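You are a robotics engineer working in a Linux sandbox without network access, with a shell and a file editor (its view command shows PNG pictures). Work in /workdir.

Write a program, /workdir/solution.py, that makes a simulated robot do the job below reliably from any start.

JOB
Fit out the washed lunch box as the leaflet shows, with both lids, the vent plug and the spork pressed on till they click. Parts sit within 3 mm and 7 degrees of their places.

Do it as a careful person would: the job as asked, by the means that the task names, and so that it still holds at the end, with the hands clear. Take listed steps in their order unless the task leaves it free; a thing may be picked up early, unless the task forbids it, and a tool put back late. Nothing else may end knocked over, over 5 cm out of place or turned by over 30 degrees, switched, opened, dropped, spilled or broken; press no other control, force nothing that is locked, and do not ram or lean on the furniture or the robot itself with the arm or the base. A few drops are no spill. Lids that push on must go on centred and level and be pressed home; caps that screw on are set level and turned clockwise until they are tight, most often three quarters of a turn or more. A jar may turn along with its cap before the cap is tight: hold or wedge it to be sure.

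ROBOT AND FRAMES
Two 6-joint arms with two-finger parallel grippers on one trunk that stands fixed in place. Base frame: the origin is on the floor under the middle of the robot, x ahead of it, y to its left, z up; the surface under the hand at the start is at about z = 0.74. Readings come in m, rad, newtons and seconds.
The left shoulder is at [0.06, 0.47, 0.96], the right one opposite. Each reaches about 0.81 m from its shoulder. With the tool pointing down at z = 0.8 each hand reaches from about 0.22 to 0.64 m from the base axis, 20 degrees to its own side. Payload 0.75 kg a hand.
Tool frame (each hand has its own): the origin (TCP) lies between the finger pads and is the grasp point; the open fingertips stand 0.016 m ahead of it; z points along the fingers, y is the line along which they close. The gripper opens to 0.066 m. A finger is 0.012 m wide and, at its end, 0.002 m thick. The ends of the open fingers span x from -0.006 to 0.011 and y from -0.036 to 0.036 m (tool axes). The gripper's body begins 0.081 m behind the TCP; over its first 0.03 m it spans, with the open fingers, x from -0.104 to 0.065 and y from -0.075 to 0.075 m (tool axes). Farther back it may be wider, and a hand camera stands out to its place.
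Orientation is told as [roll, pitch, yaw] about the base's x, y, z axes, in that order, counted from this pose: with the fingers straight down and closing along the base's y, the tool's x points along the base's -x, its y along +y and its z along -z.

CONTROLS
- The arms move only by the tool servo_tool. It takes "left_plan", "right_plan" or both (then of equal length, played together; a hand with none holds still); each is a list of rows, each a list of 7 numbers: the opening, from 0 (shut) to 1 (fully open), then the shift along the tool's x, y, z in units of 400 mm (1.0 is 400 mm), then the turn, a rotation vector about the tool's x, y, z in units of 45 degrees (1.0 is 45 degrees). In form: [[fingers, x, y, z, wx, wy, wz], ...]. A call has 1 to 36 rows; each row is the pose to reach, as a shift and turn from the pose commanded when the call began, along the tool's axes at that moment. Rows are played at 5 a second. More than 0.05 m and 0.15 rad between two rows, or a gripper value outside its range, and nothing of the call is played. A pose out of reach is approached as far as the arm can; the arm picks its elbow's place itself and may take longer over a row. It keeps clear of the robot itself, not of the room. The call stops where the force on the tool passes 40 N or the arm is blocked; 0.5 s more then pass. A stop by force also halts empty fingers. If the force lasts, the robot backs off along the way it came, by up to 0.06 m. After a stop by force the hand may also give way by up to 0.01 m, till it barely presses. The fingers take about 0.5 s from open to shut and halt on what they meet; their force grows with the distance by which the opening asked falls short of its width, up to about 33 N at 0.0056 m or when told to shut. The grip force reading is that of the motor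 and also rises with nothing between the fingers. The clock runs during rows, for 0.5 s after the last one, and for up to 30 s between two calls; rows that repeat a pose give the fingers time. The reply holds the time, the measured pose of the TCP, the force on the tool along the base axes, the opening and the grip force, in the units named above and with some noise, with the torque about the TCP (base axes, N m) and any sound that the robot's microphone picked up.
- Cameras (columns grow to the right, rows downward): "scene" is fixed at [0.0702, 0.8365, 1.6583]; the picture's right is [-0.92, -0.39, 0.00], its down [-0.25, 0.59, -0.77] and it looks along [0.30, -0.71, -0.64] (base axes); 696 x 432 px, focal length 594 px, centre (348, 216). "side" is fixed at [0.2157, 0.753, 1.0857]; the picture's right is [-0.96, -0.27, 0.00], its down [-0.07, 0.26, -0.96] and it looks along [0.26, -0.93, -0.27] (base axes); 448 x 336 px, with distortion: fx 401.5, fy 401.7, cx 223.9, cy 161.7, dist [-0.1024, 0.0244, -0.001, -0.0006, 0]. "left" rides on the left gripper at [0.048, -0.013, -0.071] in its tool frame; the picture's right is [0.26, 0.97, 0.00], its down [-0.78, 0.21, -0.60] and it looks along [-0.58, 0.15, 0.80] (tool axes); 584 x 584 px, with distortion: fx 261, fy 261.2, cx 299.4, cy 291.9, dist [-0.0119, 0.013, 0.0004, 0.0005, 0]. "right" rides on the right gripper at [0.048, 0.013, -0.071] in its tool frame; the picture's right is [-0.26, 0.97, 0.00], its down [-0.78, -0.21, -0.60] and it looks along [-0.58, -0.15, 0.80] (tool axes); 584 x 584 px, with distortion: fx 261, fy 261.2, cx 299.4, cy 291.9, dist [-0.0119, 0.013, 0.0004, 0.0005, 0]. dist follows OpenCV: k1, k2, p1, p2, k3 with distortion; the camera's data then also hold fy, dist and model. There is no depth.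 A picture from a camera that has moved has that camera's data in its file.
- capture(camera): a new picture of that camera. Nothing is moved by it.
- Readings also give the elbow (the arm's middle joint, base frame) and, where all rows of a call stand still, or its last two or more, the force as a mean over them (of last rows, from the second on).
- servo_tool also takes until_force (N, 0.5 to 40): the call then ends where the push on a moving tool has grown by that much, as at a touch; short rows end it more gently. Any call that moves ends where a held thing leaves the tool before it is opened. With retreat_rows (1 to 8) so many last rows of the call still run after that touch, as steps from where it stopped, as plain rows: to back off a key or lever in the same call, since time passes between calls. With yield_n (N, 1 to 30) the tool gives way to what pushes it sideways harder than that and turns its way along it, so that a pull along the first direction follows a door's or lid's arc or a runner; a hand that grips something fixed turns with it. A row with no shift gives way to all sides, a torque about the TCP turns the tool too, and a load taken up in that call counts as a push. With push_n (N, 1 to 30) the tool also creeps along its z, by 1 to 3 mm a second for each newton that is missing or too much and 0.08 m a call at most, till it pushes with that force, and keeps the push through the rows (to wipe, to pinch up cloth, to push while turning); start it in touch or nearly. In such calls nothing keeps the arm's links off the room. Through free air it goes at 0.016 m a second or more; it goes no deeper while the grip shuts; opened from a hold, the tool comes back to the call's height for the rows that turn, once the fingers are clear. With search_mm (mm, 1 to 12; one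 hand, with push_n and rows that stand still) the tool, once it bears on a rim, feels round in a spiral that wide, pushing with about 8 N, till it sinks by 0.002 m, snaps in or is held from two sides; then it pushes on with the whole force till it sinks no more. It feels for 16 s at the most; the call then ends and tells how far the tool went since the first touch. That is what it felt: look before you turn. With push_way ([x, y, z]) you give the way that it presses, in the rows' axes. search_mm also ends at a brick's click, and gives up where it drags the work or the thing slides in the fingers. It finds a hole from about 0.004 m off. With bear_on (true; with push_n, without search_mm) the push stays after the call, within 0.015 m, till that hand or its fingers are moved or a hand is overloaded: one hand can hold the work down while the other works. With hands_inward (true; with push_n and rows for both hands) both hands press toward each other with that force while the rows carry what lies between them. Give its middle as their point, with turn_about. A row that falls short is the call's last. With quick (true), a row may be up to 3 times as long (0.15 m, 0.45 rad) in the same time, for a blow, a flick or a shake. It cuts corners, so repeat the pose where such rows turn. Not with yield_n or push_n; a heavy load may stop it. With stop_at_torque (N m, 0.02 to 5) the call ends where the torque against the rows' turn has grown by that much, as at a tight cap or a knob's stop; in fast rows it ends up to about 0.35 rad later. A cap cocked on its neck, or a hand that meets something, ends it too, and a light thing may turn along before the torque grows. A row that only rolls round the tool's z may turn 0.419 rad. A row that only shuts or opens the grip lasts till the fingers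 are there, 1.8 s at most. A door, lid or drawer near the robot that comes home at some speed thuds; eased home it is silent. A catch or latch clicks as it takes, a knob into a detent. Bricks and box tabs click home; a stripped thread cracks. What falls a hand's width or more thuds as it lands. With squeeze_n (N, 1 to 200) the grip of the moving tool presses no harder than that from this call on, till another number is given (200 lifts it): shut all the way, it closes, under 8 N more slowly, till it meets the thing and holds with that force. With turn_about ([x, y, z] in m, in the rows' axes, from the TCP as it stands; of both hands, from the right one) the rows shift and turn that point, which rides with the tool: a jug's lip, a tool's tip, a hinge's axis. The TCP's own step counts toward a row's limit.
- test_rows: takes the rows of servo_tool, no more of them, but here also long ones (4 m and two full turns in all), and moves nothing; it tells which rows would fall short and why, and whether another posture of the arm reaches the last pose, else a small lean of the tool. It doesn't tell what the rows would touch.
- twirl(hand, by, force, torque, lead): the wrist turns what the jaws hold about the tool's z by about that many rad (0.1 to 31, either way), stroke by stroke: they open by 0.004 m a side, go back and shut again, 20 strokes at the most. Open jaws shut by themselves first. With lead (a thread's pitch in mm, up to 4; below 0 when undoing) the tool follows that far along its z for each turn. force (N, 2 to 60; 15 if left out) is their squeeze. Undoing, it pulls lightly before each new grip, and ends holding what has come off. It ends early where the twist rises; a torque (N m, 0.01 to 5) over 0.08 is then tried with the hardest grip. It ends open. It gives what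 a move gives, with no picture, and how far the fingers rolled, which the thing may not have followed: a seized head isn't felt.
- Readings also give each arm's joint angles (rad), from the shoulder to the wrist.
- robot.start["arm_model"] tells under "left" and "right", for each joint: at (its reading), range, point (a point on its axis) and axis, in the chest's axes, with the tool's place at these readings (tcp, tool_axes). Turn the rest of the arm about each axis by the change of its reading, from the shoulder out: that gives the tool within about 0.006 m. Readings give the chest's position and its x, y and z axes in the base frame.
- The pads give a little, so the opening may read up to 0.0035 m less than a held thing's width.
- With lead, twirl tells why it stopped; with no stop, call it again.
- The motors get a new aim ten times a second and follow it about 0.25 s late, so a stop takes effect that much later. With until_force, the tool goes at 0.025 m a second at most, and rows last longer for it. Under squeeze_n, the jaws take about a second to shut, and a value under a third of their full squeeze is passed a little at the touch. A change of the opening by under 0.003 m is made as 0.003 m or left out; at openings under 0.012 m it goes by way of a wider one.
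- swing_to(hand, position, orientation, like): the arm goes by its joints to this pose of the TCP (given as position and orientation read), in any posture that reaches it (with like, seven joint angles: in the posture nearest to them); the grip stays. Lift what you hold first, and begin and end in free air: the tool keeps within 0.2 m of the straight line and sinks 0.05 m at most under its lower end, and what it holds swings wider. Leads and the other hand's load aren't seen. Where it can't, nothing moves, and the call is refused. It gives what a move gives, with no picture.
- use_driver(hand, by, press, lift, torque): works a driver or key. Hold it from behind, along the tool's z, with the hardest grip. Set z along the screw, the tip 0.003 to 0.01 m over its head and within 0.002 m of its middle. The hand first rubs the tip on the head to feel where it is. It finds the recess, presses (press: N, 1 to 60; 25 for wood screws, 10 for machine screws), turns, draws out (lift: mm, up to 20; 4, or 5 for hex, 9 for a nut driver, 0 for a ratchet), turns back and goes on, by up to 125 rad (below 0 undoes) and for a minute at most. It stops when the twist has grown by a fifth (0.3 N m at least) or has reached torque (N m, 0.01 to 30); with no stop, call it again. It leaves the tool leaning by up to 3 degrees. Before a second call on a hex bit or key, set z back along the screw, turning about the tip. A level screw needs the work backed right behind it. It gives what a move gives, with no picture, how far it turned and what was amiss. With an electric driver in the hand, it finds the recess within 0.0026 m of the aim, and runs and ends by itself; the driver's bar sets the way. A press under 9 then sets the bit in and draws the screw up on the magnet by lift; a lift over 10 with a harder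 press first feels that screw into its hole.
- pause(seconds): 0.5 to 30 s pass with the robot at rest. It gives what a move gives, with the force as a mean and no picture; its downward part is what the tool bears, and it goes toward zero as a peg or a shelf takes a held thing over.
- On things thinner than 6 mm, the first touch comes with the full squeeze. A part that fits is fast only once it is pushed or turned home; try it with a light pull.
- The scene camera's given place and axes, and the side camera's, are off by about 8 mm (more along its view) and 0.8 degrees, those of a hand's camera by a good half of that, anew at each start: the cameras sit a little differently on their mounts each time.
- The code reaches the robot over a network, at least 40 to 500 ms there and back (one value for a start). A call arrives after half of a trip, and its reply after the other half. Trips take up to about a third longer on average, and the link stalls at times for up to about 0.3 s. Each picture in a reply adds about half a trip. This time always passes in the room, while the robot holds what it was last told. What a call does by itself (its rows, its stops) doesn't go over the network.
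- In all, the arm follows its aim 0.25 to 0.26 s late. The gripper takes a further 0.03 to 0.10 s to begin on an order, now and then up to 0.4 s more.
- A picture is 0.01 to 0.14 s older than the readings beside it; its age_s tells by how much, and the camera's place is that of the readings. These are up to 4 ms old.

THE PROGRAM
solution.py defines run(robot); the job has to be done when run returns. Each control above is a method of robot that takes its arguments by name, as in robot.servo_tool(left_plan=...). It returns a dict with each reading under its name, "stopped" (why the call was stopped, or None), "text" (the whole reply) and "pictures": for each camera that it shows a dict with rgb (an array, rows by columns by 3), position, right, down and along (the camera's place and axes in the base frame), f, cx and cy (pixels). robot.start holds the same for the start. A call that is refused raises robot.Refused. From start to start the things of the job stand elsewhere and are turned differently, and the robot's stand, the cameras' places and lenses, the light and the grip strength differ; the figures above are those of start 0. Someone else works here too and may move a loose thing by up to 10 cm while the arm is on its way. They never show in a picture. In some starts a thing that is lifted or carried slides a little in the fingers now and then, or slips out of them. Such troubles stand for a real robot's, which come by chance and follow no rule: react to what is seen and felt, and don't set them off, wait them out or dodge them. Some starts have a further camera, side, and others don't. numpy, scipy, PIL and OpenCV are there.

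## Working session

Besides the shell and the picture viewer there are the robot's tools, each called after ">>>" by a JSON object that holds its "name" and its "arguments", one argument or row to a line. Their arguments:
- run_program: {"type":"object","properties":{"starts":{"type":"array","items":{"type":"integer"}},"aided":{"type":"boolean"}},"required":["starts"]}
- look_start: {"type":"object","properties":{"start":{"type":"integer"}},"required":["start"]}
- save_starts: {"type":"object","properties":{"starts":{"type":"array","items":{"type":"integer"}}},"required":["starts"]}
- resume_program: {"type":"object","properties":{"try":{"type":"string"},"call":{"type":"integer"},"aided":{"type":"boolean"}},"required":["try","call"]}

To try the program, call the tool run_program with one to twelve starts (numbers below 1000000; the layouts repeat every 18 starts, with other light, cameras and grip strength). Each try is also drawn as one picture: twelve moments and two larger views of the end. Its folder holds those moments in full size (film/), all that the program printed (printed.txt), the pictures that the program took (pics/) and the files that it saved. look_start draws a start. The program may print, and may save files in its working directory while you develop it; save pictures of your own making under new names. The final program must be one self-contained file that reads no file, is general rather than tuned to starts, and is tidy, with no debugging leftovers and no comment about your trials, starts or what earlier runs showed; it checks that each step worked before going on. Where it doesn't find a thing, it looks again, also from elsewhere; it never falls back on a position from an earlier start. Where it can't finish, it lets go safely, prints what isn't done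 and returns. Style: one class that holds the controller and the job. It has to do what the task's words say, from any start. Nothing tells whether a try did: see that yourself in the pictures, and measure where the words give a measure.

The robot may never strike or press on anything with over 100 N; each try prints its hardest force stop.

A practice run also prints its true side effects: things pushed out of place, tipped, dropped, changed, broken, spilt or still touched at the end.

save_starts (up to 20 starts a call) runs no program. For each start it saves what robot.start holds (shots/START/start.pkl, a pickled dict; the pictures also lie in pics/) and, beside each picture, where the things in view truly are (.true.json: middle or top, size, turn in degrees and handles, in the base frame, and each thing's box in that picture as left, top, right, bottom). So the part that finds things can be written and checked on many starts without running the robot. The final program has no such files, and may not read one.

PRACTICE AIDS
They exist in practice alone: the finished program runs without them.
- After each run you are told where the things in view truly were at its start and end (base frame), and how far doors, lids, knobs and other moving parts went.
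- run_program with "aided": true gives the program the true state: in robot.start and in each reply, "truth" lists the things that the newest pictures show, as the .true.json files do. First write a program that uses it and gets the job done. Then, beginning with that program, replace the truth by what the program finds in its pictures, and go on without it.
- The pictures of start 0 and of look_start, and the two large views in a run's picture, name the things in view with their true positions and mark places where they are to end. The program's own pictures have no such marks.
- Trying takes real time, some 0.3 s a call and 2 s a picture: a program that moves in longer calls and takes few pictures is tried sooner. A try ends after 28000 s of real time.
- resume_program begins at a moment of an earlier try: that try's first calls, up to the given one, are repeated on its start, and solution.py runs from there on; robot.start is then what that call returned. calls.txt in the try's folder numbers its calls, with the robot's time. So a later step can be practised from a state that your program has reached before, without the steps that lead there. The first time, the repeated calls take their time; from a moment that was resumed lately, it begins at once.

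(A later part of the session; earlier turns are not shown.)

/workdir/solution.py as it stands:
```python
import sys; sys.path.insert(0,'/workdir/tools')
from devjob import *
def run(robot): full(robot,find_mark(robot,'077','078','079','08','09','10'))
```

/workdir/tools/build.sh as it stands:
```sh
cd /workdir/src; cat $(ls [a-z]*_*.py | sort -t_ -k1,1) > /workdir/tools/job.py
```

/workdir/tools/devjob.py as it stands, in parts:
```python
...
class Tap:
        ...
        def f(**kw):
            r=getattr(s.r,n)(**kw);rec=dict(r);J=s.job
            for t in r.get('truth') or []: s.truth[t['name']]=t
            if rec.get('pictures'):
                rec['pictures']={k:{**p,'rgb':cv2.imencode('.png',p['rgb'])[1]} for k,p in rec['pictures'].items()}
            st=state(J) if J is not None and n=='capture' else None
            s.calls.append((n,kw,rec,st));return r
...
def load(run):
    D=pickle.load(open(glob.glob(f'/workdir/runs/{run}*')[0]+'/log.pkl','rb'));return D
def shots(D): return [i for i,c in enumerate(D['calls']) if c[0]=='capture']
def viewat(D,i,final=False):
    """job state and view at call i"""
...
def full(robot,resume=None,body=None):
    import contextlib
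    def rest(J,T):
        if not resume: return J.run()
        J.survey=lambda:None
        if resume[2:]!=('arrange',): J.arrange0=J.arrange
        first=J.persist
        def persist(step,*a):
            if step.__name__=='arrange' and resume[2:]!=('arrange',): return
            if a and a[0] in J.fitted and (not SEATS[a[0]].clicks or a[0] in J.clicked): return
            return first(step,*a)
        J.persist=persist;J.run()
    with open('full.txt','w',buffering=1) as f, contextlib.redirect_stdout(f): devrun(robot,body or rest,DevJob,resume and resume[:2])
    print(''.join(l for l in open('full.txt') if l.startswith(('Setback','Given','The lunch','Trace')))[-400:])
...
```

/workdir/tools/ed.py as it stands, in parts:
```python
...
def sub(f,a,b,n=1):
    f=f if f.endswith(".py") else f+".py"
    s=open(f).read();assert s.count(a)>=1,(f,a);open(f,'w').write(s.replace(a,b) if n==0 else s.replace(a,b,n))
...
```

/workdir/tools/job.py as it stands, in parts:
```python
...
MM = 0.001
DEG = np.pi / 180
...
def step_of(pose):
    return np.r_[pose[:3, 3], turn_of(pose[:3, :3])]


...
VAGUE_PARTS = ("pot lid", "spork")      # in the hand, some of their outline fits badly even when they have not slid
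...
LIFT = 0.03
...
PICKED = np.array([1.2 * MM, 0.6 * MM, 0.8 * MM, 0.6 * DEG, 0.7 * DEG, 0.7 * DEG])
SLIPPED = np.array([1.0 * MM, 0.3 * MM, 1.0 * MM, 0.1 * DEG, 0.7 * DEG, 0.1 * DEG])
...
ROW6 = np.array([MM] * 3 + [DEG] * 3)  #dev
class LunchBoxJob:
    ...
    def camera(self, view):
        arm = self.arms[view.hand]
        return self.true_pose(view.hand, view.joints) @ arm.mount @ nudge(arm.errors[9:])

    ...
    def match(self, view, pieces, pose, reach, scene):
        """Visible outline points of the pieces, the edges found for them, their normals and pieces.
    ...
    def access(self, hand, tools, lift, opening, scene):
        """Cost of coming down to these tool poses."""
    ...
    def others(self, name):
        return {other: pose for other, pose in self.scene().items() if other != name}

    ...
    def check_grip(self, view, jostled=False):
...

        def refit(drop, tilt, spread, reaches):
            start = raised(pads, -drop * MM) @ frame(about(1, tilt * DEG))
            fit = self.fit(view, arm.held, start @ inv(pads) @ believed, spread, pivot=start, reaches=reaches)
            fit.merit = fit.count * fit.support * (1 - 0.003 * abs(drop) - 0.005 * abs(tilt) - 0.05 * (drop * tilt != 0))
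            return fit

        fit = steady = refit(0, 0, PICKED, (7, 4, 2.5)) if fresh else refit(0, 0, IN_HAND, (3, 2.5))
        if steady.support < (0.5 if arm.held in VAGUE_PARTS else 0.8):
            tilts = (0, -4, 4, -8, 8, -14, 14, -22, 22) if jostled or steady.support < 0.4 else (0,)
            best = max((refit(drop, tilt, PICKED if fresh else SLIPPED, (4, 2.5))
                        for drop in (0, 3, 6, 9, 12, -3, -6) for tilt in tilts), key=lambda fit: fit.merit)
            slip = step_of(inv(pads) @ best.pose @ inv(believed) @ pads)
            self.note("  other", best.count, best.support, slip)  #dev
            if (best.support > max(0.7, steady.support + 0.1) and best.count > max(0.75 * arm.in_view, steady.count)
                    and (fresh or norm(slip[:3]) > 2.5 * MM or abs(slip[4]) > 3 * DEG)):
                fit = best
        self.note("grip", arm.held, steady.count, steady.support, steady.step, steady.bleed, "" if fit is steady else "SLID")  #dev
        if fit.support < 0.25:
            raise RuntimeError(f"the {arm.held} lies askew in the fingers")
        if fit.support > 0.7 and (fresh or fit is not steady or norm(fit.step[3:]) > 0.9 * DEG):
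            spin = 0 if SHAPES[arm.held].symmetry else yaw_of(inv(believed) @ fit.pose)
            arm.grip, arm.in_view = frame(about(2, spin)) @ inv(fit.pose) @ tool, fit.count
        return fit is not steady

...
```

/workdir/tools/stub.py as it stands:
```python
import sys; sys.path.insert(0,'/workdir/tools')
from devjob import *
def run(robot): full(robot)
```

```bash
cd /workdir; cp -r src src_ctx15; cd tools; cp job.py job_078.py; cat ed.py; cat > e133.py <<'EOF'
from ed import *
sub('f_hand','''        if steady.support < (0.5 if arm.held in VAGUE_PARTS else 0.8):
            tilts = (0, -4, 4, -8, 8, -14, 14, -22, 22) if jostled or steady.support < 0.4 else (0,)
            best = max((refit(drop, tilt, PICKED if fresh else SLIPPED, (4, 2.5))
                        for drop in (0, 3, 6, 9, 12, -3, -6) for tilt in tilts), key=lambda fit: fit.merit)
''','''        strained = not fresh and norm(steady.step[:3]) > 1.5 * MM
        if strained or steady.support < 0.8:
            astray = steady.support < (0.4 if not jostled else 0.5 if arm.held in VAGUE_PARTS else 0.8)
            drops = (0, 3, 6, 9, 12) + (-3, -6) * (jostled or astray)
            tilts = (0,) + (-4, 4, -8, 8, -14, 14, -22, 22) * astray
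            best = max((refit(drop, tilt, PICKED if fresh else SLIPPED, (4, 2.5)) for drop in drops for tilt in tilts),
                       key=lambda fit: fit.merit)
''')
sub('f_hand','''            if (best.support > max(0.7, steady.support + 0.1) and best.count > max(0.75 * arm.in_view, steady.count)
                    and (fresh or norm(slip[:3]) > 2.5 * MM or abs(slip[4]) > 3 * DEG)):
                fit = best
''','''            gain = best.support - steady.support
            if (gain > (-0.03 if strained else 0.1) and (best.support > 0.7 or gain > 0.3)
                    and best.count > max(0.75 * arm.in_view, 0.95 * steady.count)
                    and (fresh or norm(slip[:3]) > 2.5 * MM or abs(slip[4]) > 3 * DEG)):
                fit = best
''')
sub('f_hand','''        if fit.support > 0.7 and (fresh or fit is not steady or norm(fit.step[3:]) > 0.9 * DEG):''',
'''        if fit is not steady or (fit.support > 0.7 and (fresh or norm(fit.step[3:]) > 0.9 * DEG)):''')
EOF
python e133.py; sh build.sh
cat > g12.py <<'EOF'
"""old against new check_grip"""
from devjob import *
import io,contextlib,job_078
from multiprocessing import Pool
def one(f):
    D=pickle.load(open(f,'rb'));out=[]
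    for i in shots(D):
        st=pickle.loads(D['calls'][i][3]);h=D['calls'][i][1]['camera']
        if not st['arms'][h].held: continue
        for jost in (False,True):
            row=[]
            for cg in (job_078.LunchBoxJob.check_grip,LunchBoxJob.check_grip):
                J,v,tr=viewat(D,i);J.robot=SimpleNamespace(calls=[0]*i);a=J.arms[h];g0=a.grip.copy();fresh=not a.in_view;o=io.StringIO()
                try:
                    with contextlib.redirect_stdout(o): sl=int(cg(J,v,jost))
                except RuntimeError: sl=2
                row.append((sl,step_of(inv(a.grip)@g0)/ROW6,o.getvalue()))
            if row[0][0]!=row[1][0]: out.append((f.split('/')[-2],i+1,a.held,jost,fresh,row))
            if 'other' not in row[1][2]: break
    return out
if __name__=='__main__':
    R=sum(Pool(2).map(one,sorted(f for r in sys.argv[1:] for f in glob.glob(f'/workdir/runs/{r}*/log.pkl')),1),[]);pickle.dump(R,open('g12.pkl','wb'))
    last=None
    for r in R:
        if last==(r[0],r[2]) and r[1]-li<30: li=r[1];continue
        last,li=(r[0],r[2]),r[1]
        print(r[0],r[1],r[2],'J' if r[3] else '','F' if r[4] else '',r[5][0][0],'->',r[5][1][0],' '.join(r[5][1][2].split())[6:150])
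EOF
time python g12.py 076 077 047 045
```

```text
import re,os
os.chdir('/workdir/src')
def sub(f,a,b,n=1):
    f=f if f.endswith(".py") else f+".py"
    s=open(f).read();assert s.count(a)>=1,(f,a);open(f,'w').write(s.replace(a,b) if n==0 else s.replace(a,b,n))
def fn(f,name,new):
    f=f if f.endswith(".py") else f+".py"
    s=open(f).read();m=re.search(r'(    @staticmethod\n)?    def %s\(.*?(?=\n    (?:@staticmethod\n    )?def |\n    # ----|\Z)'%name,s,re.S);assert m,name
    open(f,'w').write(s[:m.start()]+new.strip('\n')+'\n'+s[m.end():] if new else s[:m.start()]+s[m.end()+1:])
Still running in the background as job /tmp/bash_jobs.1000/da6b4c3053f4 (pid 9262).
```

```bash
J=/tmp/bash_jobs.1000/da6b4c3053f4; cat $J/rc 2>/dev/null; tail -n +10 $J/stdout | cut -c1-220; tail -5 $J/stderr; ps aux | grep g12 | head
```

```text
agent     9307  0.0  0.0   4320  2624 ?        S    08:19   0:00 grep g12
```

```bash
J=/tmp/bash_jobs.1000/da6b4c3053f4; tail -n +10 $J/stdout | cut -c1-220; tail -5 $J/stderr
```

```text
045_start27 187 box  F 1 -> 0 other 61 0.69 [ 0.5 -0.2 -0.6 0.4 0.5 0.1] [186] grip box 60 0.68 [ 0.5 -0.2 -0.6 0.4 0.4 0.1] -0.12
045_start28 533 spork J F 0 -> 1 other 110 0.71 [-1.1 0.7 -2.9 0.5 -2.8 -1.4] [532] grip spork 81 0.52 [ 0.5 0.1 -0.7 0.8 -0.9 -0.8] 0.75 SLID
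045_start32 215 long divider   1 -> 0 other 85 0.64 [ 0.3 0.1 -0.9 -0. 0.1 -0.1] [214] grip long divider 78 0.6 [ 0.1 0.3 -0.1 -0.2 0.1 -0.3] 0.15
045_start35 566 spork   0 -> 1 other 146 0.92 [-0.8 0. 2.7 -0.1 -2. 0.2] [565] grip spork 107 0.68 [-0.7 0.4 0.6 -0. -0.9 0.2] -0.34 SLID
047_start42 171 pot lid   0 -> 1 other 107 0.98 [ 1.1 0.1 2.6 0. 0.7 -0. ] [170] grip pot lid 99 0.93 [ 1.6 -0.1 1. -0. 0.2 0. ] -0.55 SLID
047_start45 273 pot   0 -> 1 other 123 0.85 [-0.2 -0. 2.5 -0. 0.3 0. ] [272] grip pot 121 0.83 [ 0.4 -0.1 1.7 -0. 0.9 0. ] 0.4 SLID
047_start49 440 ice pack  F 1 -> 0 other 198 0.74 [-0. -0.3 -0. -0.2 -0.4 0.2] [439] grip ice pack 199 0.75 [-0. -0.3 -0.1 -0.1 -0.3 0.2] -0.17
047_start49 478 ice pack  F 1 -> 0 other 201 0.76 [-0.2 -0.3 0.2 0.2 -0.4 0. ] [477] grip ice pack 201 0.76 [-0.2 -0.3 0.2 0.2 -0.4 0. ] -0.26
076_start63 579 spork J F 0 -> 1 other 131 0.77 [-0. 0.5 -3.7 0.4 -1.1 -0.4] [578] grip spork 112 0.66 [ 0.3 -0.3 -0.5 0.6 -0.1 -0.1] 0.42 SLID
076_start64 655 spork J F 0 -> 1 other 127 0.74 [-0.3 -0.1 -1.8 0.3 -0.1 0.4] [654] grip spork 107 0.61 [-0.3 -0.3 -0.1 0.1 0.3 0.5] -0.06 SLID
076_start70 256 pot lid   0 -> 1 other 94 0.98 [-0.4 0. -3.4 -0. -0.3 -0. ] [255] grip pot lid 81 0.84 [-1.3 0.2 -1.2 -0. -0.1 -0. ] 0.75 SLID
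077_start75 577 spork J  0 -> 1 other 108 0.96 [-0.4 1.1 -2.9 0. 0.6 0.1] [576] grip spork 89 0.78 [-0.2 0.5 -0.1 0. 0.3 -0.1] 0.75 SLID
077_start76 150 pot lid   0 -> 1 other 92 0.97 [ 0.9 -0.1 3. 0. 1. -0. ] [149] grip pot lid 93 0.98 [ 1.5 -0.3 1. 0. 0.2 0. ] -0.72 SLID
077_start78 100 box   1 -> 0 ther 48 0.8 [-0. -1. 6.7 -0. -0.5 0. ] [99] grip box 41 0.76 [-0. 0.2 0. 0.1 -0. 0. ] -0.06
077_start79 531 spork   0 -> 1 other 123 0.78 [ 0.6 -0.1 3.1 0. -1.9 0.1] [530] grip spork 101 0.64 [ 0.6 0.3 0.8 0.1 -1.1 0.1] -0.01 SLID
077_start80 522 plug  F 1 -> 0 other 35 0.83 [-1.6 0.4 2.5 0. -0.1 -0. ] [521] grip plug 35 0.76 [-0.8 0.2 0.8 -0. 0.1 0. ] -0.3
077_start81 484 lid   2 -> 1 other 282 0.62 [ 0.2 -0.1 4.8 0. -0. 0.1] [483] grip lid 96 0.21 [ 0.5 -0. 1.7 0.1 0.4 0.2] -0.75 SLID
077_start84 477 spork   0 -> 1 other 162 0.89 [ 0.3 -0.1 5.2 0. -0.8 0. ] [476] grip spork 137 0.74 [ 0.6 0.4 0.3 -0.2 -0.4 0.3] -0.3 SLID

real	12m55.157s
user	25m26.581s
sys	0m6.539s
```

```bash
cd /workdir/tools; cat > e134.py <<'EOF'
from ed import *
sub('f_hand','(-3, -6) * (jostled or astray)','(-3, -6) * astray')
EOF
python e134.py; sh build.sh; cat ../src/e_plan.py
```

```text
    # ------------------------------------------------------------ planning

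    @staticmethod
    def clearance(poses, points, room, scene):
        """How far points that need this room stay from the things when they come down to these poses."""
        least = (apply(poses, points)[..., 2] - room).min(-1) - TABLE + 0.002
        for name, pose in scene.items():
            if norm(poses[..., :2, 3] - pose[:2, 3], axis=-1).min() > 0.28:
                continue
            local = np.float32(apply(inv(pose) @ poses, points))
            for low, high in SHAPES[name].solids:
                radius = 0 if SHAPES[name].symmetry else high[0]
                x, y = (abs(local[..., k] - (low[k] + high[k]) / 2) - (high[k] - low[k]) / 2 + radius for k in (0, 1))
                beside = np.hypot(np.maximum(x, 0), np.maximum(y, 0)) + np.minimum(np.maximum(x, y), 0) - radius
                least = np.minimum(least, (np.maximum(beside, local[..., 2] - high[2]) - room).min(-1))
        return least

    def crowding(self, poses, opening, scene):
        gap = self.clearance(poses, *gripper(opening), scene)
        return np.where(gap > 0.5 * MM, 3 * ramp(gap, 6 * MM, 0) ** 2, np.inf)

    def strain(self, hand, poses, lift, grips=np.eye(4)):
        """Cost of tool poses, or of grips on things at these poses, and of lifting from them:
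        a stretched arm and a leaning tool are clumsy."""
        wrist = (poses[..., :3, :] @ (grips @ (0, 0, -WRIST_TO_TOOL, 1))[..., None])[..., 0]
        wrist -= SHOULDER[hand] + self.arms[hand].errors[6:9]
        stretch = np.maximum(norm(wrist, axis=-1), norm(wrist + (0, 0, lift), axis=-1))
        slant, down = ((poses[..., 2, :] * grips[..., axis]).sum(-1) for axis in (1, 2))
        cost = (np.maximum(stretch - 0.56, 0) / 0.015) ** 2 + 12 * (1 + down) + 200 * slant ** 2
        return np.where((stretch < 0.6) & (down < -0.55) & (abs(slant) < 0.66), cost, np.inf)

    def access(self, hand, tools, lift, opening, scene):
        """Cost of coming down to these tool poses."""
        cost = self.strain(hand, tools, lift)
        near = np.isfinite(cost)
        if near.any():
            tools = tools[near]
            joints = self.joints_for(hand, np.array([tools, raised(tools, lift)]))
            free = ((joints > JOINT_LOW) & (joints < JOINT_HIGH)).all((0, 2)) & (self.body_room(tools) > 0.012)
            extra = 0.08 * joints[0, :, 5] ** 2 + self.crowding(tools, opening, scene) + self.misgiving(tools)
            cost[near] += np.where(free, extra, np.inf)
        return cost

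    def others(self, name):
        return {other: pose for other, pose in self.scene().items() if other != name}

    def grips_at(self, name, pose):
        """Tool poses of each grip on each of a thing's equal turns."""
        return (pose @ SHAPES[name].turns)[:, None] @ self.handling[name].grips

    def pick_cost(self, hand, name):
        """Cost of each grip; of slanting fingers the lower one comes to rest first."""
        how, tools = self.handling[name], self.grips_at(name, self.where[name])
        tools[..., 2, 3] += abs(tools[..., 2, 1]) * how.gap / 2
        return self.access(hand, tools, LIFT, how.width + how.gap, self.others(name))

    def put_cost(self, hand, name, target, lift):
        how = self.handling[name]
        return self.access(hand, self.grips_at(name, target), lift, how.width + how.release, self.others(name))

    def plan(self, name, target, lift, picks):
        """The best way to take a thing to the target with one grip, or None."""
        plans = []
        for hand, pick in picks.items():
            if np.isfinite(pick).any():
                put = self.put_cost(hand, name, target, lift)
                costs = pick.min(0) + put.min(0)
                best, turns = costs.argmin(), SHAPES[name].turns
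                plans.append(SimpleNamespace(
                    hand=hand, cost=costs[best], grip=self.handling[name].grips[best],
                    source=self.where[name] @ turns[pick[:, best].argmin()], turn=turns[put[:, best].argmin()]))
        return min((plan for plan in plans if np.isfinite(plan.cost)), key=lambda plan: plan.cost, default=None)

    def meeting_cost(self, hand, grips):
        """Cost of each grip at each place where the hands can meet: the tool leans toward the other
        hand, and the joints keep off their limits, also when it draws back."""
        tools = MEETINGS @ grips[:, None]
        joints = self.joints_for(hand, np.array([tools, tools @ frame(position=(0, 0, -0.07))]))
        slack = np.minimum(joints - JOINT_LOW, JOINT_HIGH - joints).min((0, -1))
        leaning = (tools[..., 2, 2] < -0.5) & (tools[..., 1, 2] * np.sign(SHOULDER[hand][1]) < -0.4)
        return np.where(leaning & (slack > 0.05), 3 * ramp(slack, 0.4, 0) ** 2 + 0.3 * joints[0, ..., 3] ** 2, np.inf)

    def plan_passing(self, name):
        """The best way to take a fallen divider by its edges and pass it to the hand that fits it, or None."""
        place, upright, plans = SEATS[name], copy(self), []
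        upright.handling = HANDLING
        turns, edges, faces = SHAPES[name].turns, self.handling[name].grips, HANDLING[name].grips
        for giver, taker in (HANDS, HANDS[::-1]):
            pick = self.pick_cost(giver, name)[0] + 8 * edges[:, 0, 2] ** 2
            put = upright.put_cost(taker, name, raised(self.seat_pose(name), place.drop), place.stops[0] - place.drop)
            givings, takings = np.argsort(pick)[:40], np.argsort(put.min(0))[:16]
            giving = pick[givings, None] + self.meeting_cost(giver, edges[givings])
            for turned in turns:
                costs = giving[:, None] + put.min(0)[takings, None] + self.meeting_cost(taker, turned @ faces[takings])
                for index in np.argsort(costs.min(-1), axis=None)[:np.isfinite(costs.min(-1)).sum()]:
                    given, taken = divmod(index, len(takings))
                    if gap_between(edges[givings[given]], turned @ faces[takings[taken]]) > 0.008:
                        plans.append(SimpleNamespace(
                            hand=giver, cost=costs[given, taken].min(), grip=edges[givings[given]],
                            source=self.where[name], meeting=MEETINGS[costs[given, taken].argmin()], taker=taker,
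                            turned=turned, new_grip=faces[takings[taken]], turn=turns[put[:, takings[taken]].argmin()]))
                        break
        return min(plans, key=lambda plan: plan.cost, default=None)

    def plan_fitting(self, name):
        if name in DIVIDERS and self.has_fallen(name):
            return self.plan_passing(name)
        place = SEATS[name]
        return self.plan(name, raised(self.seat_pose(name), place.drop), place.stops[0] - place.drop, self.picks(name))

    def picks(self, name):
        return {hand: self.pick_cost(hand, name) for hand in HANDS}

    def seat_pose(self, name, box=None):
        """Where a part belongs, with the box where it is or at these poses."""
        host = SEATS[name].host
        if host == "box":
            return (self.where["box"] if box is None else box) @ SEATS[name].pose
        return (self.scene()[host] if box is None else self.seat_pose(host, box)) @ SEATS[name].pose

    @staticmethod
    def apart(name, poses, other, pose):
        """Gap between the footprints of two things, at least."""
        offset = inv(pose) @ poses
        turned, shift = offset[..., :2, :2], offset[..., :2, 3]
        own, theirs = SHAPES[name].size[:2] / 2, SHAPES[other].size[:2] / 2
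        along_theirs = abs(shift) - theirs - (abs(turned) @ own if SHAPES[name].symmetry else own)
        along_own = (abs(np.einsum("...ij,...i->...j", turned, shift)) - own
                     - (theirs @ abs(turned) if SHAPES[other].symmetry else theirs))
        return np.maximum(along_theirs, along_own).max(-1)

    def table_spots(self, name, pitch, half_width, yaws):
        """Poses at which a thing stands well on the table and short of the leaflet."""
        x, y, yaw = (values.ravel() for values in np.meshgrid(
            np.arange(0.24, 0.6, pitch), np.arange(-half_width, half_width, pitch), yaws))
        poses = level(x, y, TABLE, yaw)
        corners = grid((-500, 500), (-500, 500), 0) * SHAPES[name].size
        return poses[(apply(inv(self.table_edge) @ poses, corners)[..., 0].min(-1) > 0.012)
                     & (apply(inv(self.leaflet) @ poses, corners)[..., 0].max(-1) < -0.03)]

    def reach_cost(self, hand, name, poses, lift, crowding=0):
        """Cost of each grip at each of many poses, by the arm's reach alone."""
        grips = SHAPES[name].turns[:, None] @ self.handling[name].grips
        return np.concatenate([(self.strain(hand, batch[:, None, None], lift, grips) + crowding).min(1)
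                               for batch in np.array_split(poses, 1 + len(poses) // 200)])

    def fitting_cost(self, name, boxes):
        """Cost of fitting a part with the box at each of these poses; a small part may be put down on the way."""
        order = list(SEATS)
        home = level(0, 0)
        scene = {"box": home, **{part: self.seat_pose(part, home) for part in order[:order.index(name)]}}
        tools = self.grips_at(name, raised(self.seat_pose(name, home), SEATS[name].drop))
        crowding = self.crowding(tools, self.handling[name].width + self.handling[name].release, scene)
        picks = np.array([pick.min(0) for pick in self.picks(name).values()])[:, None]
        puts = np.array([self.reach_cost(hand, name, self.seat_pose(name, boxes), SEATS[name].stops[0], crowding)
                         for hand in HANDS])
        detour = 4 + min(picks.min(), 10) if name in SMALL_PARTS else 30
        return np.minimum((picks + puts).min((0, 2)), np.minimum(detour + puts.min((0, 2)), 60))

    def rehearse(self, box, in_the_way):
        """Cost of the rest of the job with the box at this pose, with all obstacles and joint limits."""
        future, cost = copy(self), 0
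        future.where = {name: pose for name, pose in {**self.where, "box": box}.items() if name not in in_the_way}
        future.fitted = dict(self.fitted)
        for name in (name for name in SEATS if name not in self.fitted):
            place, seat = SEATS[name], future.seat_pose(name)
            puts = np.array([future.put_cost(hand, name, raised(seat, place.drop), place.stops[0] - place.drop).min(0)
                             for hand in HANDS])
            picks = np.zeros_like(puts) if name in in_the_way else np.array([pick.min(0) for pick in future.picks(name).values()])
            detour = 4 + picks.min() + puts.min() if name in SMALL_PARTS else np.inf
            cost += min((picks + puts).min(), detour, 60)
            future.fitted[name] = inv(box) @ seat
            future.where.pop(name, None)
        return cost

    def work_place(self):
        """Where the box should stand for the arms to reach what is left to do, and the parts in the way."""
        boxes = self.table_spots("box", 0.012, 0.13, np.arange(0, 360, 15) * DEG)
        boxes = np.concatenate([[self.where["box"]], boxes[boxes[:, 0, 3] < 0.5]])
        blocks = {name: self.apart("box", boxes, name, pose) < ROOM.get(name, 0.025)
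                  for name, pose in self.where.items() if name != "box"}
        picks = self.picks("box")
        moving = 3 + sum(np.where(block, 4 if name in SMALL_PARTS else np.inf, 0) for name, block in blocks.items())
        moving[0] = 0
        free = np.flatnonzero(np.isfinite(moving))
        cost = moving[free] + sum(self.fitting_cost(name, boxes[free]) for name in SEATS if name not in self.fitted)
        cost[1:] += np.min([(pick.min(0) + self.reach_cost(hand, "box", boxes[free[1:]], LIFT)).min(1)
                            for hand, pick in picks.items()], 0) / 2
        rehearsed = {}
        while len(rehearsed) < 30 and free[cost.argmin()] not in rehearsed:
            index = free[cost.argmin()]
            in_the_way = [name for name, block in blocks.items() if index and block[index]]
            plan = self.plan("box", boxes[index], LIFT, picks) if index else SimpleNamespace(cost=0)
            exact = moving[index] + plan.cost / 2 + self.rehearse(boxes[index], in_the_way) if plan else 500
            offsets = inv(boxes[index]) @ boxes[free]
            alike = (norm(offsets[:, :2, 3], axis=1) < 0.03) & (abs(yaw_of(offsets)) < 5 * DEG)
            cost[alike] = np.maximum(cost[alike], exact + 0.01 * (free[alike] != index))
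            rehearsed[index] = exact, boxes[index] if index else None, in_the_way
        return min(rehearsed.values(), key=lambda entry: entry[0])[1:]

    def free_spots(self, name, box, span):
        """Poses on the table, turned by up to the span, that are clear of everything, and how cramped they are."""
        spots = self.table_spots(name, 0.02, 0.34, np.arange(0, span or 1, 30) * DEG)
        scene = list(self.others(name).items()) + [("box", box)]
        gap = np.min([self.apart(name, spots, other, pose) for other, pose in scene], 0)
        return spots[gap > 0.028], 3 * ramp(gap[gap > 0.028], 0.06, 0.028)

    def resting_place(self, name, box):
        """A free spot to which a small part can be taken, and from which it can be fitted."""
        spots, cost = self.free_spots(name, box, SHAPES[name].symmetry)
        picks, seat = self.picks(name), self.seat_pose(name, box)[None]
        rests = {hand: self.reach_cost(hand, name, spots, LIFT) for hand in HANDS}
        cost += np.min([(picks[hand].min(0) + rests[hand]).min(1) for hand in HANDS], 0)
        tidy = 10 * ramp(-self.handling[name].grips[:, 2, 2], np.cos(15 * DEG), np.cos(40 * DEG))
        onward = [(rests[hand] + tidy + self.reach_cost(hand, name, seat, SEATS[name].stops[0])).min(1) for hand in HANDS]
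        cost += np.minimum(np.min(onward, 0), 20) + 3 * norm(spots[:, :2, 3] - self.scene()[name][:2, 3], axis=1)
        for spot in spots[np.argsort(cost)[:20]]:
            plan = self.plan(name, spot, LIFT, picks)
            if plan:
                return spot, plan
        return None, None

    def supposing(self, name, pose):
        """A copy of the job in which a part lies at this pose."""
        future = copy(self)
        future.where, future.lying, future.handling = dict(self.where), dict(self.lying), dict(self.handling)
        future.lay(name, pose)
        return future

    def prospect(self, name, spot):
        """Cost of going on with a part from this spot: of fitting it, or of taking it to stand it up."""
        future = self.supposing(name, spot)
        if future.has_fallen(name) and name not in DIVIDERS:
            from_the_top = future.handling[name].grips[:, 2, 2] < -0.6
            return min(pick[:, from_the_top].min() for pick in future.picks(name).values())
        plan = future.plan_fitting(name)
        return min(plan.cost, 20) if plan else np.inf if name in DIVIDERS else 20

    def righting_place(self, name, box):
        """A free spot on which a fallen part can be stood up, or else be laid handily for going on."""
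        picks = self.picks(name)
        for tilts in ((90, -90),) if name in DIVIDERS else ((0,), (90,)):
            spots, cost = self.free_spots(name, box, 360 if tilts[0] else SHAPES[name].symmetry)
            spots = np.concatenate([spots @ resting(name, tilt * DEG) for tilt in tilts])
            cost = np.tile(cost, len(tilts)) + 10 * np.maximum(0.34 - spots[:, 0, 3], 0)
            reach = np.min([(picks[hand].min(0) + self.reach_cost(hand, name, spots, LIFT)).min(1) for hand in HANDS], 0)
            order = np.argsort(cost + reach)[:np.isfinite(reach).sum()]
            options = []
            for index in order[np.unique(np.geomspace(1, len(order), 120).astype(int)) - 1] if len(order) else ():
                plan = self.plan(name, spots[index], LIFT, picks)
                total = cost[index] + plan.cost + self.prospect(name, spots[index]) if plan else np.inf
                if np.isfinite(total):
                    options.append((total, spots[index], plan))
            if options:
                return min(options, key=lambda option: option[0])[1:]
        return None, None

    def racked(self):
        return [name for name in DIVIDERS if name in self.where and name not in self.shaken]

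    def rack_cost(self, shift):
        """Cost of taking the dividers out of the rack if it were shifted so."""
        racked = {name: shift @ self.where[name] for name in self.racked()}
        scene, cost = {**self.scene(), **racked, "rack": shift @ self.where["rack"]}, 0
        for name, pose in racked.items():
            how, others = self.handling[name], {other: scene[other] for other in scene if other != name}
            cost += min(40, *(self.access(hand, self.grips_at(name, pose), LIFT, how.width + how.gap, others).min()
                              for hand in HANDS))
        return cost

    def plan_towing(self):
        """How to draw the rack a little nearer by one of its dividers, or None if that gains nothing."""
        plans, still = [], self.rack_cost(np.eye(4))
        around = {name: pose for name, pose in self.where.items() if name not in (*self.racked(), "rack")}
        name = min(self.racked(), key=lambda name: self.where[name][0, 3])
        pose, how = self.where[name], self.handling[name]
        tilts = np.arange(-8, 9, 2) * DEG
        tools = (self.grips_at(name, pose).reshape(-1, 1, 4, 4) @ frame(position=PAD) @ frame(about(0, tilts))
                 @ frame(position=-PAD))
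        picks = {hand: (self.access(hand, tools, LIFT, how.width + how.gap, self.others(name)) + 200 * tilts ** 2).ravel()
                 for hand in HANDS}
        tools = tools.reshape(-1, 4, 4)
        for way, yaw in np.mgrid[-40:41:10, -21:22:7].reshape(2, -1).T * (MM, DEG):
            shift = pose @ level(0, way, 0, yaw) @ inv(pose)
            rack = shift @ self.where["rack"]
            offset = inv(self.rack_home) @ rack
            if (norm(offset[:2, 3]) > 0.042 or abs(yaw_of(offset)) > 22 * DEG or rack[0, 3] > self.where["rack"][0, 3]
                    or any(self.apart("rack", rack, other, place) < 0.008 for other, place in around.items())):
                continue
            gain = still - self.rack_cost(shift) - 20 * abs(way) - 2 * abs(yaw)
            for hand, pick in picks.items() if gain > 3 else ():
                costs = pick + self.access(hand, shift @ tools, LIFT, how.width + how.gap, around)
                plans.append(SimpleNamespace(hand=hand, name=name, grip=inv(pose) @ tools[costs.argmin()],
                                             way=way, yaw=yaw, cost=0.2 * costs.min() - gain))
        return min((plan for plan in plans if plan.cost < 0), key=lambda plan: plan.cost, default=None)
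```

```bash
cd /workdir; cat src/d_survey.py
```

```text
    # ------------------------------------------------------------ finding things

    def patches(self, view, piece, height):
        """Where the patches of a piece's colour and size would lie at this height, the largest first."""
        mask = np.uint8(self.colour_map(view, piece.colour) > 0.5) & (1 - view.fingers)
        _, _, stats, middles = cv2.connectedComponentsWithStats(
            cv2.morphologyEx(mask, cv2.MORPH_CLOSE, np.ones((3, 3), np.uint8)))
        spots = self.ground(view, middles, height)
        scale = view.focal[0] / norm(spots - self.camera(view)[:3, 3], axis=1)
        extent = stats[:, 2:4].max(1) / scale / norm(np.ptp(piece.points, axis=0))
        likely = ((extent > 0.3) & (extent < 1.7) & (stats[:, 4] > 25)
                  & (spots[:, :2] > WORKSPACE[0]).all(1) & (spots[:, :2] < WORKSPACE[1]).all(1))
        return spots[sorted(np.flatnonzero(likely[1:]) + 1, key=lambda k: -stats[k, 4])[:6]]

    def discover(self, view, name, spread=STANDING):
        """The best fit of an upright thing anywhere in the picture, or None."""
        model, found = SHAPES[name], []
        middle = model.pieces[0].points.mean(0)
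        for foot in (self.fitted[name][2, 3],) if name in self.fitted else FEET.get(name, (0,)):
            for x, y, _ in self.patches(view, model.pieces[0], TABLE + foot + middle[2]):
                for flip in (0, np.pi) if model.symmetry == 360 else (0,):
                    pose = level(x, y, TABLE + foot, flip) @ frame(position=-middle * (1, 1, 0))
                    yaws = np.arange(-90, 90, 10) * DEG if model.symmetry else (0,)
                    fit = self.search(view, name, pose, 0.01 + 0.25 * model.size.max(), yaws, spread)
                    if self.credible(name, fit) and self.stands_free(view, name, fit.pose):
                        fit.upright = flatten(fit.pose, TABLE + foot)
                        found.append(fit)
        return max(found, key=lambda fit: fit.merit, default=None)

    @staticmethod
    def credible(name, fit):
        return fit.support > 0.55 and fit.count >= (40 if SHAPES[name].size.max() > 0.1 else 12)

    def stands_free(self, view, name, pose):
        """Rules out the leaflet's pictures, and the box's ring in place of the pot."""
        if self.leaflet is not None:
            sight = apply(inv(self.leaflet), np.linspace(self.camera(view)[:3, 3], pose[:3, 3], 40))
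            if ((sight[:, 0] > LEAFLET_SLOPE * sight[:, 2]) & (abs(sight[:, 1]) < LEAFLET_WIDTH / 2 + 0.015)).any():
                return False
        return name != "pot" or not self.over_box(pose[:3, 3])

    def over_box(self, spot):
        return "box" in self.where and (abs(apply(inv(self.where["box"]), spot[None])[0, :2]) < (0.095, 0.06)).all()

    def find_step(self, views, near, far, length):
        """The middle of a straight line across the table, between near and far, behind which it gets brighter."""
        x, y = np.arange(near, far, 0.002), np.arange(-0.5, 0.45, 0.01)
        points = np.stack(np.broadcast_arrays(x[:, None], y, TABLE), -1)
        shades = []
        for view in views:
            pixels = self.project(view, apply(inv(self.camera(view)), points))
            shade = np.log(self.sample(view.hsv[..., 2].copy(), pixels) + 5)
            unseen = ((pixels < 0) | (pixels > view.image.shape[1::-1])).any(-1) | (self.sample(view.fingers, pixels) > 0)
            shade[unseen] = np.nan
            shades.append(np.clip(shade[4:] - shade[:-4], -0.6, 0.6))
        rise = np.float32(np.nansum(shades, 0) / np.maximum(np.isfinite(shades).sum(0), 1))
        yaws = np.arange(-20, 20.1, 0.5) * DEG
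        rows = np.arange(len(rise))[:, None, None] - np.tan(yaws)[:, None] * y / 0.002
        lines = self.sample(rise, np.stack(np.broadcast_arrays(np.arange(len(y)), rows), -1)).reshape(rows.shape)
        scores = np.maximum(lines - 0.15, 0) @ (abs(y[:, None] - y) < length / 2)
        row, turned, middle = np.unravel_index(scores.argmax(), scores.shape)
        return level(x[row + 2] - np.tan(yaws[turned]) * y[middle], y[middle], TABLE, yaws[turned])

    def viewpoint(self, hand, target, distance, roll=0.0, lean=0.0):
        """A pose from which the camera has the target above the fingers in its picture."""
        toward = np.arctan2(*(target - SHOULDER[hand])[1::-1])
        rolls, leans = np.mgrid[-150:151:15, -10:61:5].reshape(2, -1) * DEG
        poses = (frame(pointing(toward + rolls, leans, toward), target)
                 @ frame(position=(0.14 * distance - 0.048, 0, 0.071 - distance)))
        cost = abs(leans - lean) + 0.4 * abs(rolls - roll) + 30 * np.maximum(0, SAFE_HEIGHT - 0.04 - poses[:, 2, 3])
        cost += 10 * (self.slack(hand, poses) < 0.02) + 10 * (self.body_room(poses) < 0.02) + self.misgiving(poses)
        return poses[cost.argmin()]

    def body_room(self, poses):
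        """How far the gripper's body stays from the robot's own stand and from the leaflet."""
        gaps = (apply(poses, GRIPPER_BODY)[..., ::2] - STAND_EDGE).max(-1)
        if self.leaflet is not None:
            points = apply(inv(self.leaflet) @ poses, GRIPPER_BODY)
            gaps = np.minimum(gaps, np.maximum(LEAFLET_SLOPE * points[..., 2] - points[..., 0],
                                               abs(points[..., 1]) - LEAFLET_WIDTH / 2 - 0.015))
        return gaps.min(-1)

    def misgiving(self, poses):
        """Cost of tool poses for being like those at which something has gone wrong."""
        return sum(4.0 * (norm(poses[..., :2, 3] - pose[:2, 3], axis=-1) < 0.035)
                   * (norm(poses[..., :3, :3] - pose[:3, :3], axis=(-2, -1)) < 0.25) for pose in self.mishaps)

    def look_at(self, hand, target, distance, **options):
        self.travel(hand, self.viewpoint(hand, np.asarray(target), distance, **options))
        return self.look(hand)

    def make_way(self, hand):
        """Park the other hand."""
        other = HANDS[hand == "left"]
        if norm(self.arms[other].goal[:3, 3] - PARKED[other][:3, 3]) > 0.02:
            self.transfer(other, PARKED[other])

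    def travel(self, hand, goal):
        self.make_way(hand)
        self.transfer(hand, goal)

    def transfer(self, hand, goal):
        """Go to a pose over the top of everything."""
        start = self.arms[hand].goal
        poses = [raised(pose, SAFE_HEIGHT - pose[2, 3]) for pose in (start, goal) if pose[2, 3] < SAFE_HEIGHT - 0.005]
        self.move(hand, *(self.within_reach(hand, pose) for pose in poses + [goal]))

    def within_reach(self, hand, pose):
        """The pose, drawn toward the shoulder or pushed away from it as far as the joints demand."""
        inward = (SHOULDER[hand] - pose[:3, 3]) * (1, 1, 0)
        shares = np.outer(np.linspace(0, 0.25, 51), (1, -1)).ravel()
        poses = frame(position=np.outer(shares, inward)) @ pose
        return poses[np.argmax(self.slack(hand, poses) > 0)]

    @staticmethod
    def nearer_hand(spot):
        return min(HANDS, key=lambda hand: norm(spot - SHOULDER[hand]))

    def overview(self, hand, roll=0, lean=15):
        """Pictures of the hand's half of the table."""
        side = np.sign(SHOULDER[hand][1])
        for x, y, own_roll in ((0.35, 0.32, 30), (0.54, 0.3, 15), (0.54, 0.06, 30), (0.35, 0.06, 45)):
            yield self.look_at(hand, (x, side * y, TABLE), 0.36, roll=side * (own_roll + roll) * DEG, lean=lean * DEG)

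    def sweep(self, spot=None):
        """Pictures of a spot, and then of the whole table from ever other sides."""
        if spot is not None:
            for roll in (0, 100, -100):
                yield self.look_at(self.nearer_hand(spot), spot, 0.3, roll=roll * DEG)
        for roll, lean in ((0, 15), (-120, 0), (100, 30)):
            for hand in HANDS:
                yield from self.overview(hand, roll, lean)

    def survey(self):
        """Calibrate both arms on the box, and find everything on the table."""
        views = []
        for hand in HANDS:
            self.transfer(hand, PARKED[hand])
            self.set_opening(hand, FULL_OPENING)
        for hand in HANDS[::-1]:
            views += self.overview(hand)
            self.calibrate_camera(views[-4:])
        for view in views:
            self.sight_box(view)
        if "box" not in self.where and not any(self.sight_box(view) for view in self.sweep()):
            raise RuntimeError("the box is not to be found")
        close = []
        for hand in HANDS:
            for roll, lean, distance in CALIBRATION_VIEWS:
                close.append(self.look_at(hand, self.where["box"][:3, 3] + (0, 0, 0.03), distance,
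                                          roll=roll * DEG, lean=lean * DEG))
                self.sight_box(close[-1])
        self.table_edge = self.find_step(views + close, STAND_EDGE[0], 0.4, 0.75)
        self.leaflet = self.find_step(views + close, 0.56, 0.82, LEAFLET_WIDTH)
        for name in (*SEATS, "rack"):
            fits = [fit for fit in (self.discover(view, name) for view in views) if fit]
            if fits:
                self.lay(name, max(fits, key=lambda fit: fit.merit).upright)
        for name in SEATS:
            if name not in self.where:
                self.locate(name)

    def record(self, name, pose):
        """Note where a thing was found; a fitted one tells where the box is."""
        if name in self.fitted:
            self.where["box"] = pose @ inv(self.fitted[name])
        else:
            self.where[name] = pose

    def lay(self, name, pose):
        """Note where a thing is, and that this is how it rests."""
        self.lying[name] = inv(flatten(pose, TABLE)) @ pose
        self.record(name, pose)
        if name in RIGHTING:
            self.handling[name] = (RIGHTING if lean_of(pose) > FALLEN else HANDLING)[name]

    def has_fallen(self, name):
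        return self.handling[name] is RIGHTING.get(name)

    def at_rest(self, name):
        """A thing's last known place, at the height and with the tilt at which it rests."""
        lying = self.fitted[name] if name in self.fitted else self.lying.get(name, np.eye(4))
        return flatten(self.scene()[name] @ inv(lying), TABLE) @ lying

    def sight_box(self, view):
        fit = self.search(view, "box", self.where["box"], 0.04, spread=LOOSE) if "box" in self.where else None
        if fit:
            flipped = self.fit(view, "box", fit.pose @ frame(about(2, np.pi)), LOOSE, reaches=(3, 2.5))
            fit = flipped if flipped.count > fit.count + 8 else fit
        if not fit or not self.credible("box", fit):
            fit = self.discover(view, "box", LOOSE)
        if fit:
            seen = inv(self.camera(view)) @ fit.pose
            self.note_box(view, fit)
            self.calibrate()
            self.where["box"] = flatten(self.camera(view) @ seen, TABLE)
        return fit is not None

    def inspect(self, name):
        """Look at a thing from close by, anew if it has moved, and tell its ends apart."""
        for _ in range(3):
            target = self.scene()[name][:3, 3]
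            view = self.look_at(self.nearer_hand(target), target + (0, 0, 0.02),
                                0.1 + 0.55 * max(SHAPES[name].size.max(), 0.09))
            fit = self.discover(view, name) if len(FEET.get(name, ())) > 1 else None
            if fit:
                self.lay(name, fit.upright)
            if not self.track(view, name, 0.03):
                return False
            if name in SEATS and name not in self.fitted:
                self.turned_round(view, name)
            if norm(self.scene()[name][:3, 3] - target) < MOVED:
                return True
        return False

    def triangulate(self, views, name, spot):
        """Where the rays through the patches of a thing's colour near this spot meet, or None."""
        across, eyes = [], []
        for view in views:
            spots, eye = self.patches(view, SHAPES[name].fallen[0], spot[2]), self.camera(view)[:3, 3]
            for near in spots[norm(spots - spot, axis=1) < 0.07][:1]:
                across.append(np.eye(3) - np.outer(near - eye, near - eye) / norm(near - eye) ** 2)
                eyes.append(across[-1] @ eye)
        return np.linalg.solve(sum(across), sum(eyes)) if len(eyes) > 1 else None

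    def settled(self, name, pose):
        """A measured pose, made exact where the part rests squarely, and how far it was off what it rests on."""
        model = SHAPES[name]
        middle = frame(position=model.fallen[0].points.mean(0))
        if not model.symmetry:
            pose = pose @ frame(about(2, -np.arctan2(pose[2, 0], pose[2, 1])))
        tipped = frame(about(0, np.round(np.arctan2(pose[2, 1], pose[2, 2]) * 2 / np.pi) * np.pi / 2))
        carrier = pose @ middle @ inv(tipped)
        if lean_of(carrier) < (3.5 if model.symmetry else 14) * DEG:
            pose = flatten(carrier) @ tipped @ inv(middle)
        tops = [TABLE]
        for other, place in self.others(name).items():
            spot = (inv(place) @ carrier)[:2, 3]
            tops += [place[2, 3] + high[2] for low, high in SHAPES[other].solids
                     if (low[:2] < spot).all() and (spot < high[:2]).all()]
        lowest = min(apply(pose, piece.points)[:, 2].min() for piece in model.fallen)
        gap = min(lowest - np.array(tops), key=abs)
        return raised(pose, -gap) if gap < (3 if model.symmetry else 7) * MM else pose, abs(gap)

    def low_viewpoint(self, hand, name, spot):
        """A pose with room round it from which the camera sees a spot as much from the side as may be."""
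        tools, opening, scene = frame(position=spot) @ LOW_VIEWS, self.arms[hand].opening, self.others(name)
        cost = self.access(hand, tools, LIFT, opening, scene) + 100 * LOW_VIEWS[:, 2, 3]
        cost[self.clearance(tools, *gripper(opening), scene) < 0.015] = np.inf
        cost[apply(tools, GRIPPER_BODY)[..., 1].max(-1) > LEFT_BOUND] = np.inf
        return tools[cost.argmin()] if np.isfinite(cost.min()) else self.viewpoint(hand, spot, 0.18, lean=30 * DEG)

    def likely_spots(self, view, name, last):
        """Where a part may lie that shows in a picture, on top of the box or on the table: the two
        spots nearest to where it was last."""
        piece = SHAPES[name].fallen[0]
        high = [spot for spot in self.patches(view, piece, TABLE + 0.068) if self.over_box(spot)]
        spots = [spot for spot in (*high, *self.patches(view, piece, TABLE + 0.015))
                 if self.over_table(spot) and self.stands_free(view, name, frame(position=spot))]
        return sorted(spots, key=lambda spot: norm(spot - last))[:2]

    def over_table(self, spot):
        """Whether a point is over the part of the table that belongs to the job, and at most as high as the box."""
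        x, _, z = apply(inv(self.table_edge), spot[None])[0]
        return x > 0 and spot[1] < LEFT_BOUND and -0.008 < z < 0.1

    def study(self, name, spot):
        """Look from three sides how a part lies that may have fallen over; tells whether it is there."""
        hand = self.nearer_hand(spot)
        aside = np.cross(spot - SHOULDER[hand], (0, 0, 1))
        views = [self.look_at(hand, spot + shift * aside / norm(aside), 0.19) for shift in (-0.06, 0.06)]
        centre = self.triangulate(views, name, spot)
        if centre is None or not self.over_table(centre):
            return False
        self.travel(hand, self.low_viewpoint(hand, name, spot))
        views.append(self.look(hand))
        return self.judge(name, spot, views)  #dev

    def judge(self, name, spot, views):  #dev
        centre = self.triangulate(views, name, spot)
        if SHAPES[name].fallen[0].colour == "bright":       # only its upper side is lit
            centre[2] -= 0.3 * SHAPES[name].size[0]
        middle = frame(position=SHAPES[name].fallen[0].points.mean(0))
        tilts = np.arange(0, 360 if SHAPES[name].symmetry == 360 else 181, 30) * DEG
        guesses = frame(about(2, np.arange(0, 360, 15) * DEG) @ about(0, tilts)[:, None], centre) @ inv(middle)
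        scores = sum(np.array([[self.slide_over(view, name, guess, 0.006)[0] for guess in row] for row in guesses])
                     for view in views)
        poses, fits = guesses[np.arange(len(tilts)), scores.argmax(1)], []
        for angle, reaches in ((10, (8, 4, 2.5)), (4, (4, 2.5)), (1.5, (3, 2.5))):
            spread = np.r_[2 * MM, 2 * MM, 0.04 * SHAPES[name].size.max(), np.full(3, angle * DEG)]
            for view in views:
                poses = [self.slide_over(view, name, pose, 0.005)[1] for pose in poses]
                fits.append([self.fit(view, name, pose, spread, pivot=flatten(pose @ middle), reaches=reaches)
                             for pose in poses])
                poses = [fit.pose for fit in fits[-1]]
        last = np.array(fits[-len(views):]).T
        rests, gaps = zip(*(self.settled(name, pose) for pose in poses))
        merits = [sum(fit.merit for fit in each) * (1 - 15 * min(gap, 0.01)) for each, gap in zip(last, gaps)]
        best = np.argmax(merits)
        self.verdicts = [(round(m), round(lean_of(p) / DEG), round(lean_of(r) / DEG), round(g / MM), [round(f.support, 2) for f in each]) for m, p, r, each, g in sorted(zip(merits, poses, rests, last, gaps), key=lambda e: -e[0])]  #dev
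        self.note("study", name, centre, self.verdicts[:4])  #dev
        if sum(self.credible(name, fit) for fit in last[best]) < 2:
            return False
        self.lay(name, rests[best])
        return self.has_fallen(name) or self.inspect(name)

    def locate(self, name):
        """Make sure where a thing is; search for it if it is not where it was last seen. A part that
        may have fallen over is studied, unless it is the pot and plainly stands."""
        last = self.scene().get(name)
        wary = last is not None and name in RIGHTING and name in self.shaken
        plain, studied = not wary or name == "pot" and not self.has_fallen(name), []
        if last is not None and plain and self.inspect(name):
            return
        for view in self.sweep(None if last is None else last[:3, 3]):
            fit = self.discover(view, name) if plain else None
            if fit:
                self.lay(name, fit.upright)
                if self.inspect(name):
                    return
            for spot in self.likely_spots(view, name, last[:3, 3]) if wary else ():
                if all(norm(spot - old) > 0.02 for old in studied):
                    studied.append(spot)
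                    if self.study(name, spot):
                        return
        self.shaken.add(name)
        raise RuntimeError(f"the {name} is not to be found")
```

```bash
cd /workdir/tools; cat > g13.py <<'EOF'
from devjob import *
import re
for f in sorted(f for r in ('043','045','047','076','077') for f in glob.glob(f'/workdir/runs/{r}*/log.pkl')):
    D=pickle.load(open(f,'rb'));L=open(f.replace('log.pkl','full.txt')).read().split('\n');seqs=[]
    for l in L:
        m=re.match(r'\[(\d+)\] (.*)',l)
        if not m: continue
        if m[2].startswith('===== '): seqs.append([m[2][6:11],None,0,[]])
        if seqs and seqs[-1][0]=='spork':
            if m[2].startswith('grip spork') and seqs[-1][1] is None:
                st=pickle.loads(D['calls'][int(m[1])-1][3]);g=[a.grip for a in st['arms'].values() if a.held][0];seqs[-1][1]=('H' if g[0,0]<0 else 'B',round(np.degrees(np.arcsin(g[2,0]))),m[2].split()[3])
            if 'BLOCKED' in l: seqs[-1][2]+=1
            if m[2].startswith('sunk'): seqs[-1][3].append(m[2].split()[1])
    print(f.split('/')[-2][-2:],*['%s %s %s B%d %s;'%(*s[1],s[2],s[3][:1]) for s in seqs if s[0]=='spork' and s[1]],end=' | ')
EOF
python g13.py | tr -d "[]'"
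```

```text
21 | 22 H -5 0.98 B1 5.38; | 23 H 0 0.87 B0 1.73; | 24 H 0 0.83 B0 1.61; | 25 B -10 0.75 B0 1.66; | 26 B -20 0.62 B0 3.25; | 27 H 0 0.98 B0 3.07; | 28 B -15 0.46 B0 4.71; | 29 B -5 0.81 B0 0.86; | 30 B -5 0.78 B0 2.86; | 31 B -6 0.81 B0 2.39; | 32 B 5 0.86 B0 2.38; | 33 B -20 0.61 B0 2.27; | 34 B -10 0.72 B0 2.13; | 35 B 10 0.82 B0 2.26; | 36 B 4 0.87 B0 2.16; | 37 H -5 0.98 B0 2.75; | 38 | 39 B 0 0.87 B0 2.27; | 40 H 0 0.98 B0 1.47; | 41 H 0 0.87 B0 2.2; | 42 H 0 0.88 B0 1.35; | 43 B -10 0.7 B0 1.36; | 44 B -20 0.64 B0 1.71; | 45 B 0 0.82 B0 1.58; | 46 B -10 0.67 B0 2.75; | 47 B -6 0.64 B0 2.59; | 48 B -5 0.71 B0 3.02; | 49 B 9 0.8 B0 2.48; | 50 H -5 0.89 B0 4.17; | 61 B -5 0.83 B0 2.16; | 62 B -20 0.67 B0 3.07; | 63 B -5 0.7 B5 5.06; | 64 B -15 0.61 B6 5.05; H 25 0.97 B2 9.37; B -10 0.75 B0 3.11; | 65 B -6 0.79 B0 2.39; | 66 B -5 0.78 B0 2.75; | 67 B 14 0.83 B0 3.15; | 68 B 5 0.87 B0 2.22; | 69 B -10 0.72 B0 1.08; | 70 B -16 0.74 B0 2.99; | 71 B 15 0.69 B0 4.22; | 72 B 5 0.82 B0 0.04; | 73 | 74 H 20 0.96 B0 2.32; | 75 H 0 0.97 B0 2.54; | 76 H 0 0.91 B0 1.99; | 77 H 0 0.92 B0 1.73; | 78 H 0 0.94 B0 2.37; | 79 B -10 0.73 B0 1.65; | 80 B -20 0.64 B0 2.16; | 81 B 0 0.86 B0 4.28; | 82 H 15 0.98 B0 2.7; | 83 B 5 0.82 B0 2.86; | 84 B 0 0.78 B6 6.86; H 0 0.9 B0 2.26; | 
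```

```bash
cd /workdir/tools; cat > e135.py <<'EOF'
from ed import *
sub('e_plan','''        """Cost of each grip; of slanting fingers the lower one comes to rest first."""''',
'''        """Cost of each grip. Of slanting fingers the lower one comes to rest first; the spork is seen
        best with its handle under the camera."""''')
sub('e_plan','''        return self.access(hand, tools, LIFT, how.width + how.gap, self.others(name))

    def put_cost''','''        bowl_first = (name == "spork") & (how.grips[:, 0, 0] > 0)
        return self.access(hand, tools, LIFT, how.width + how.gap, self.others(name)) + 0.8 * bowl_first

    def put_cost''')
EOF
python e135.py; sh build.sh; python -c "import job"; cp stub.py ../solution.py
```

```text
(no output)
```

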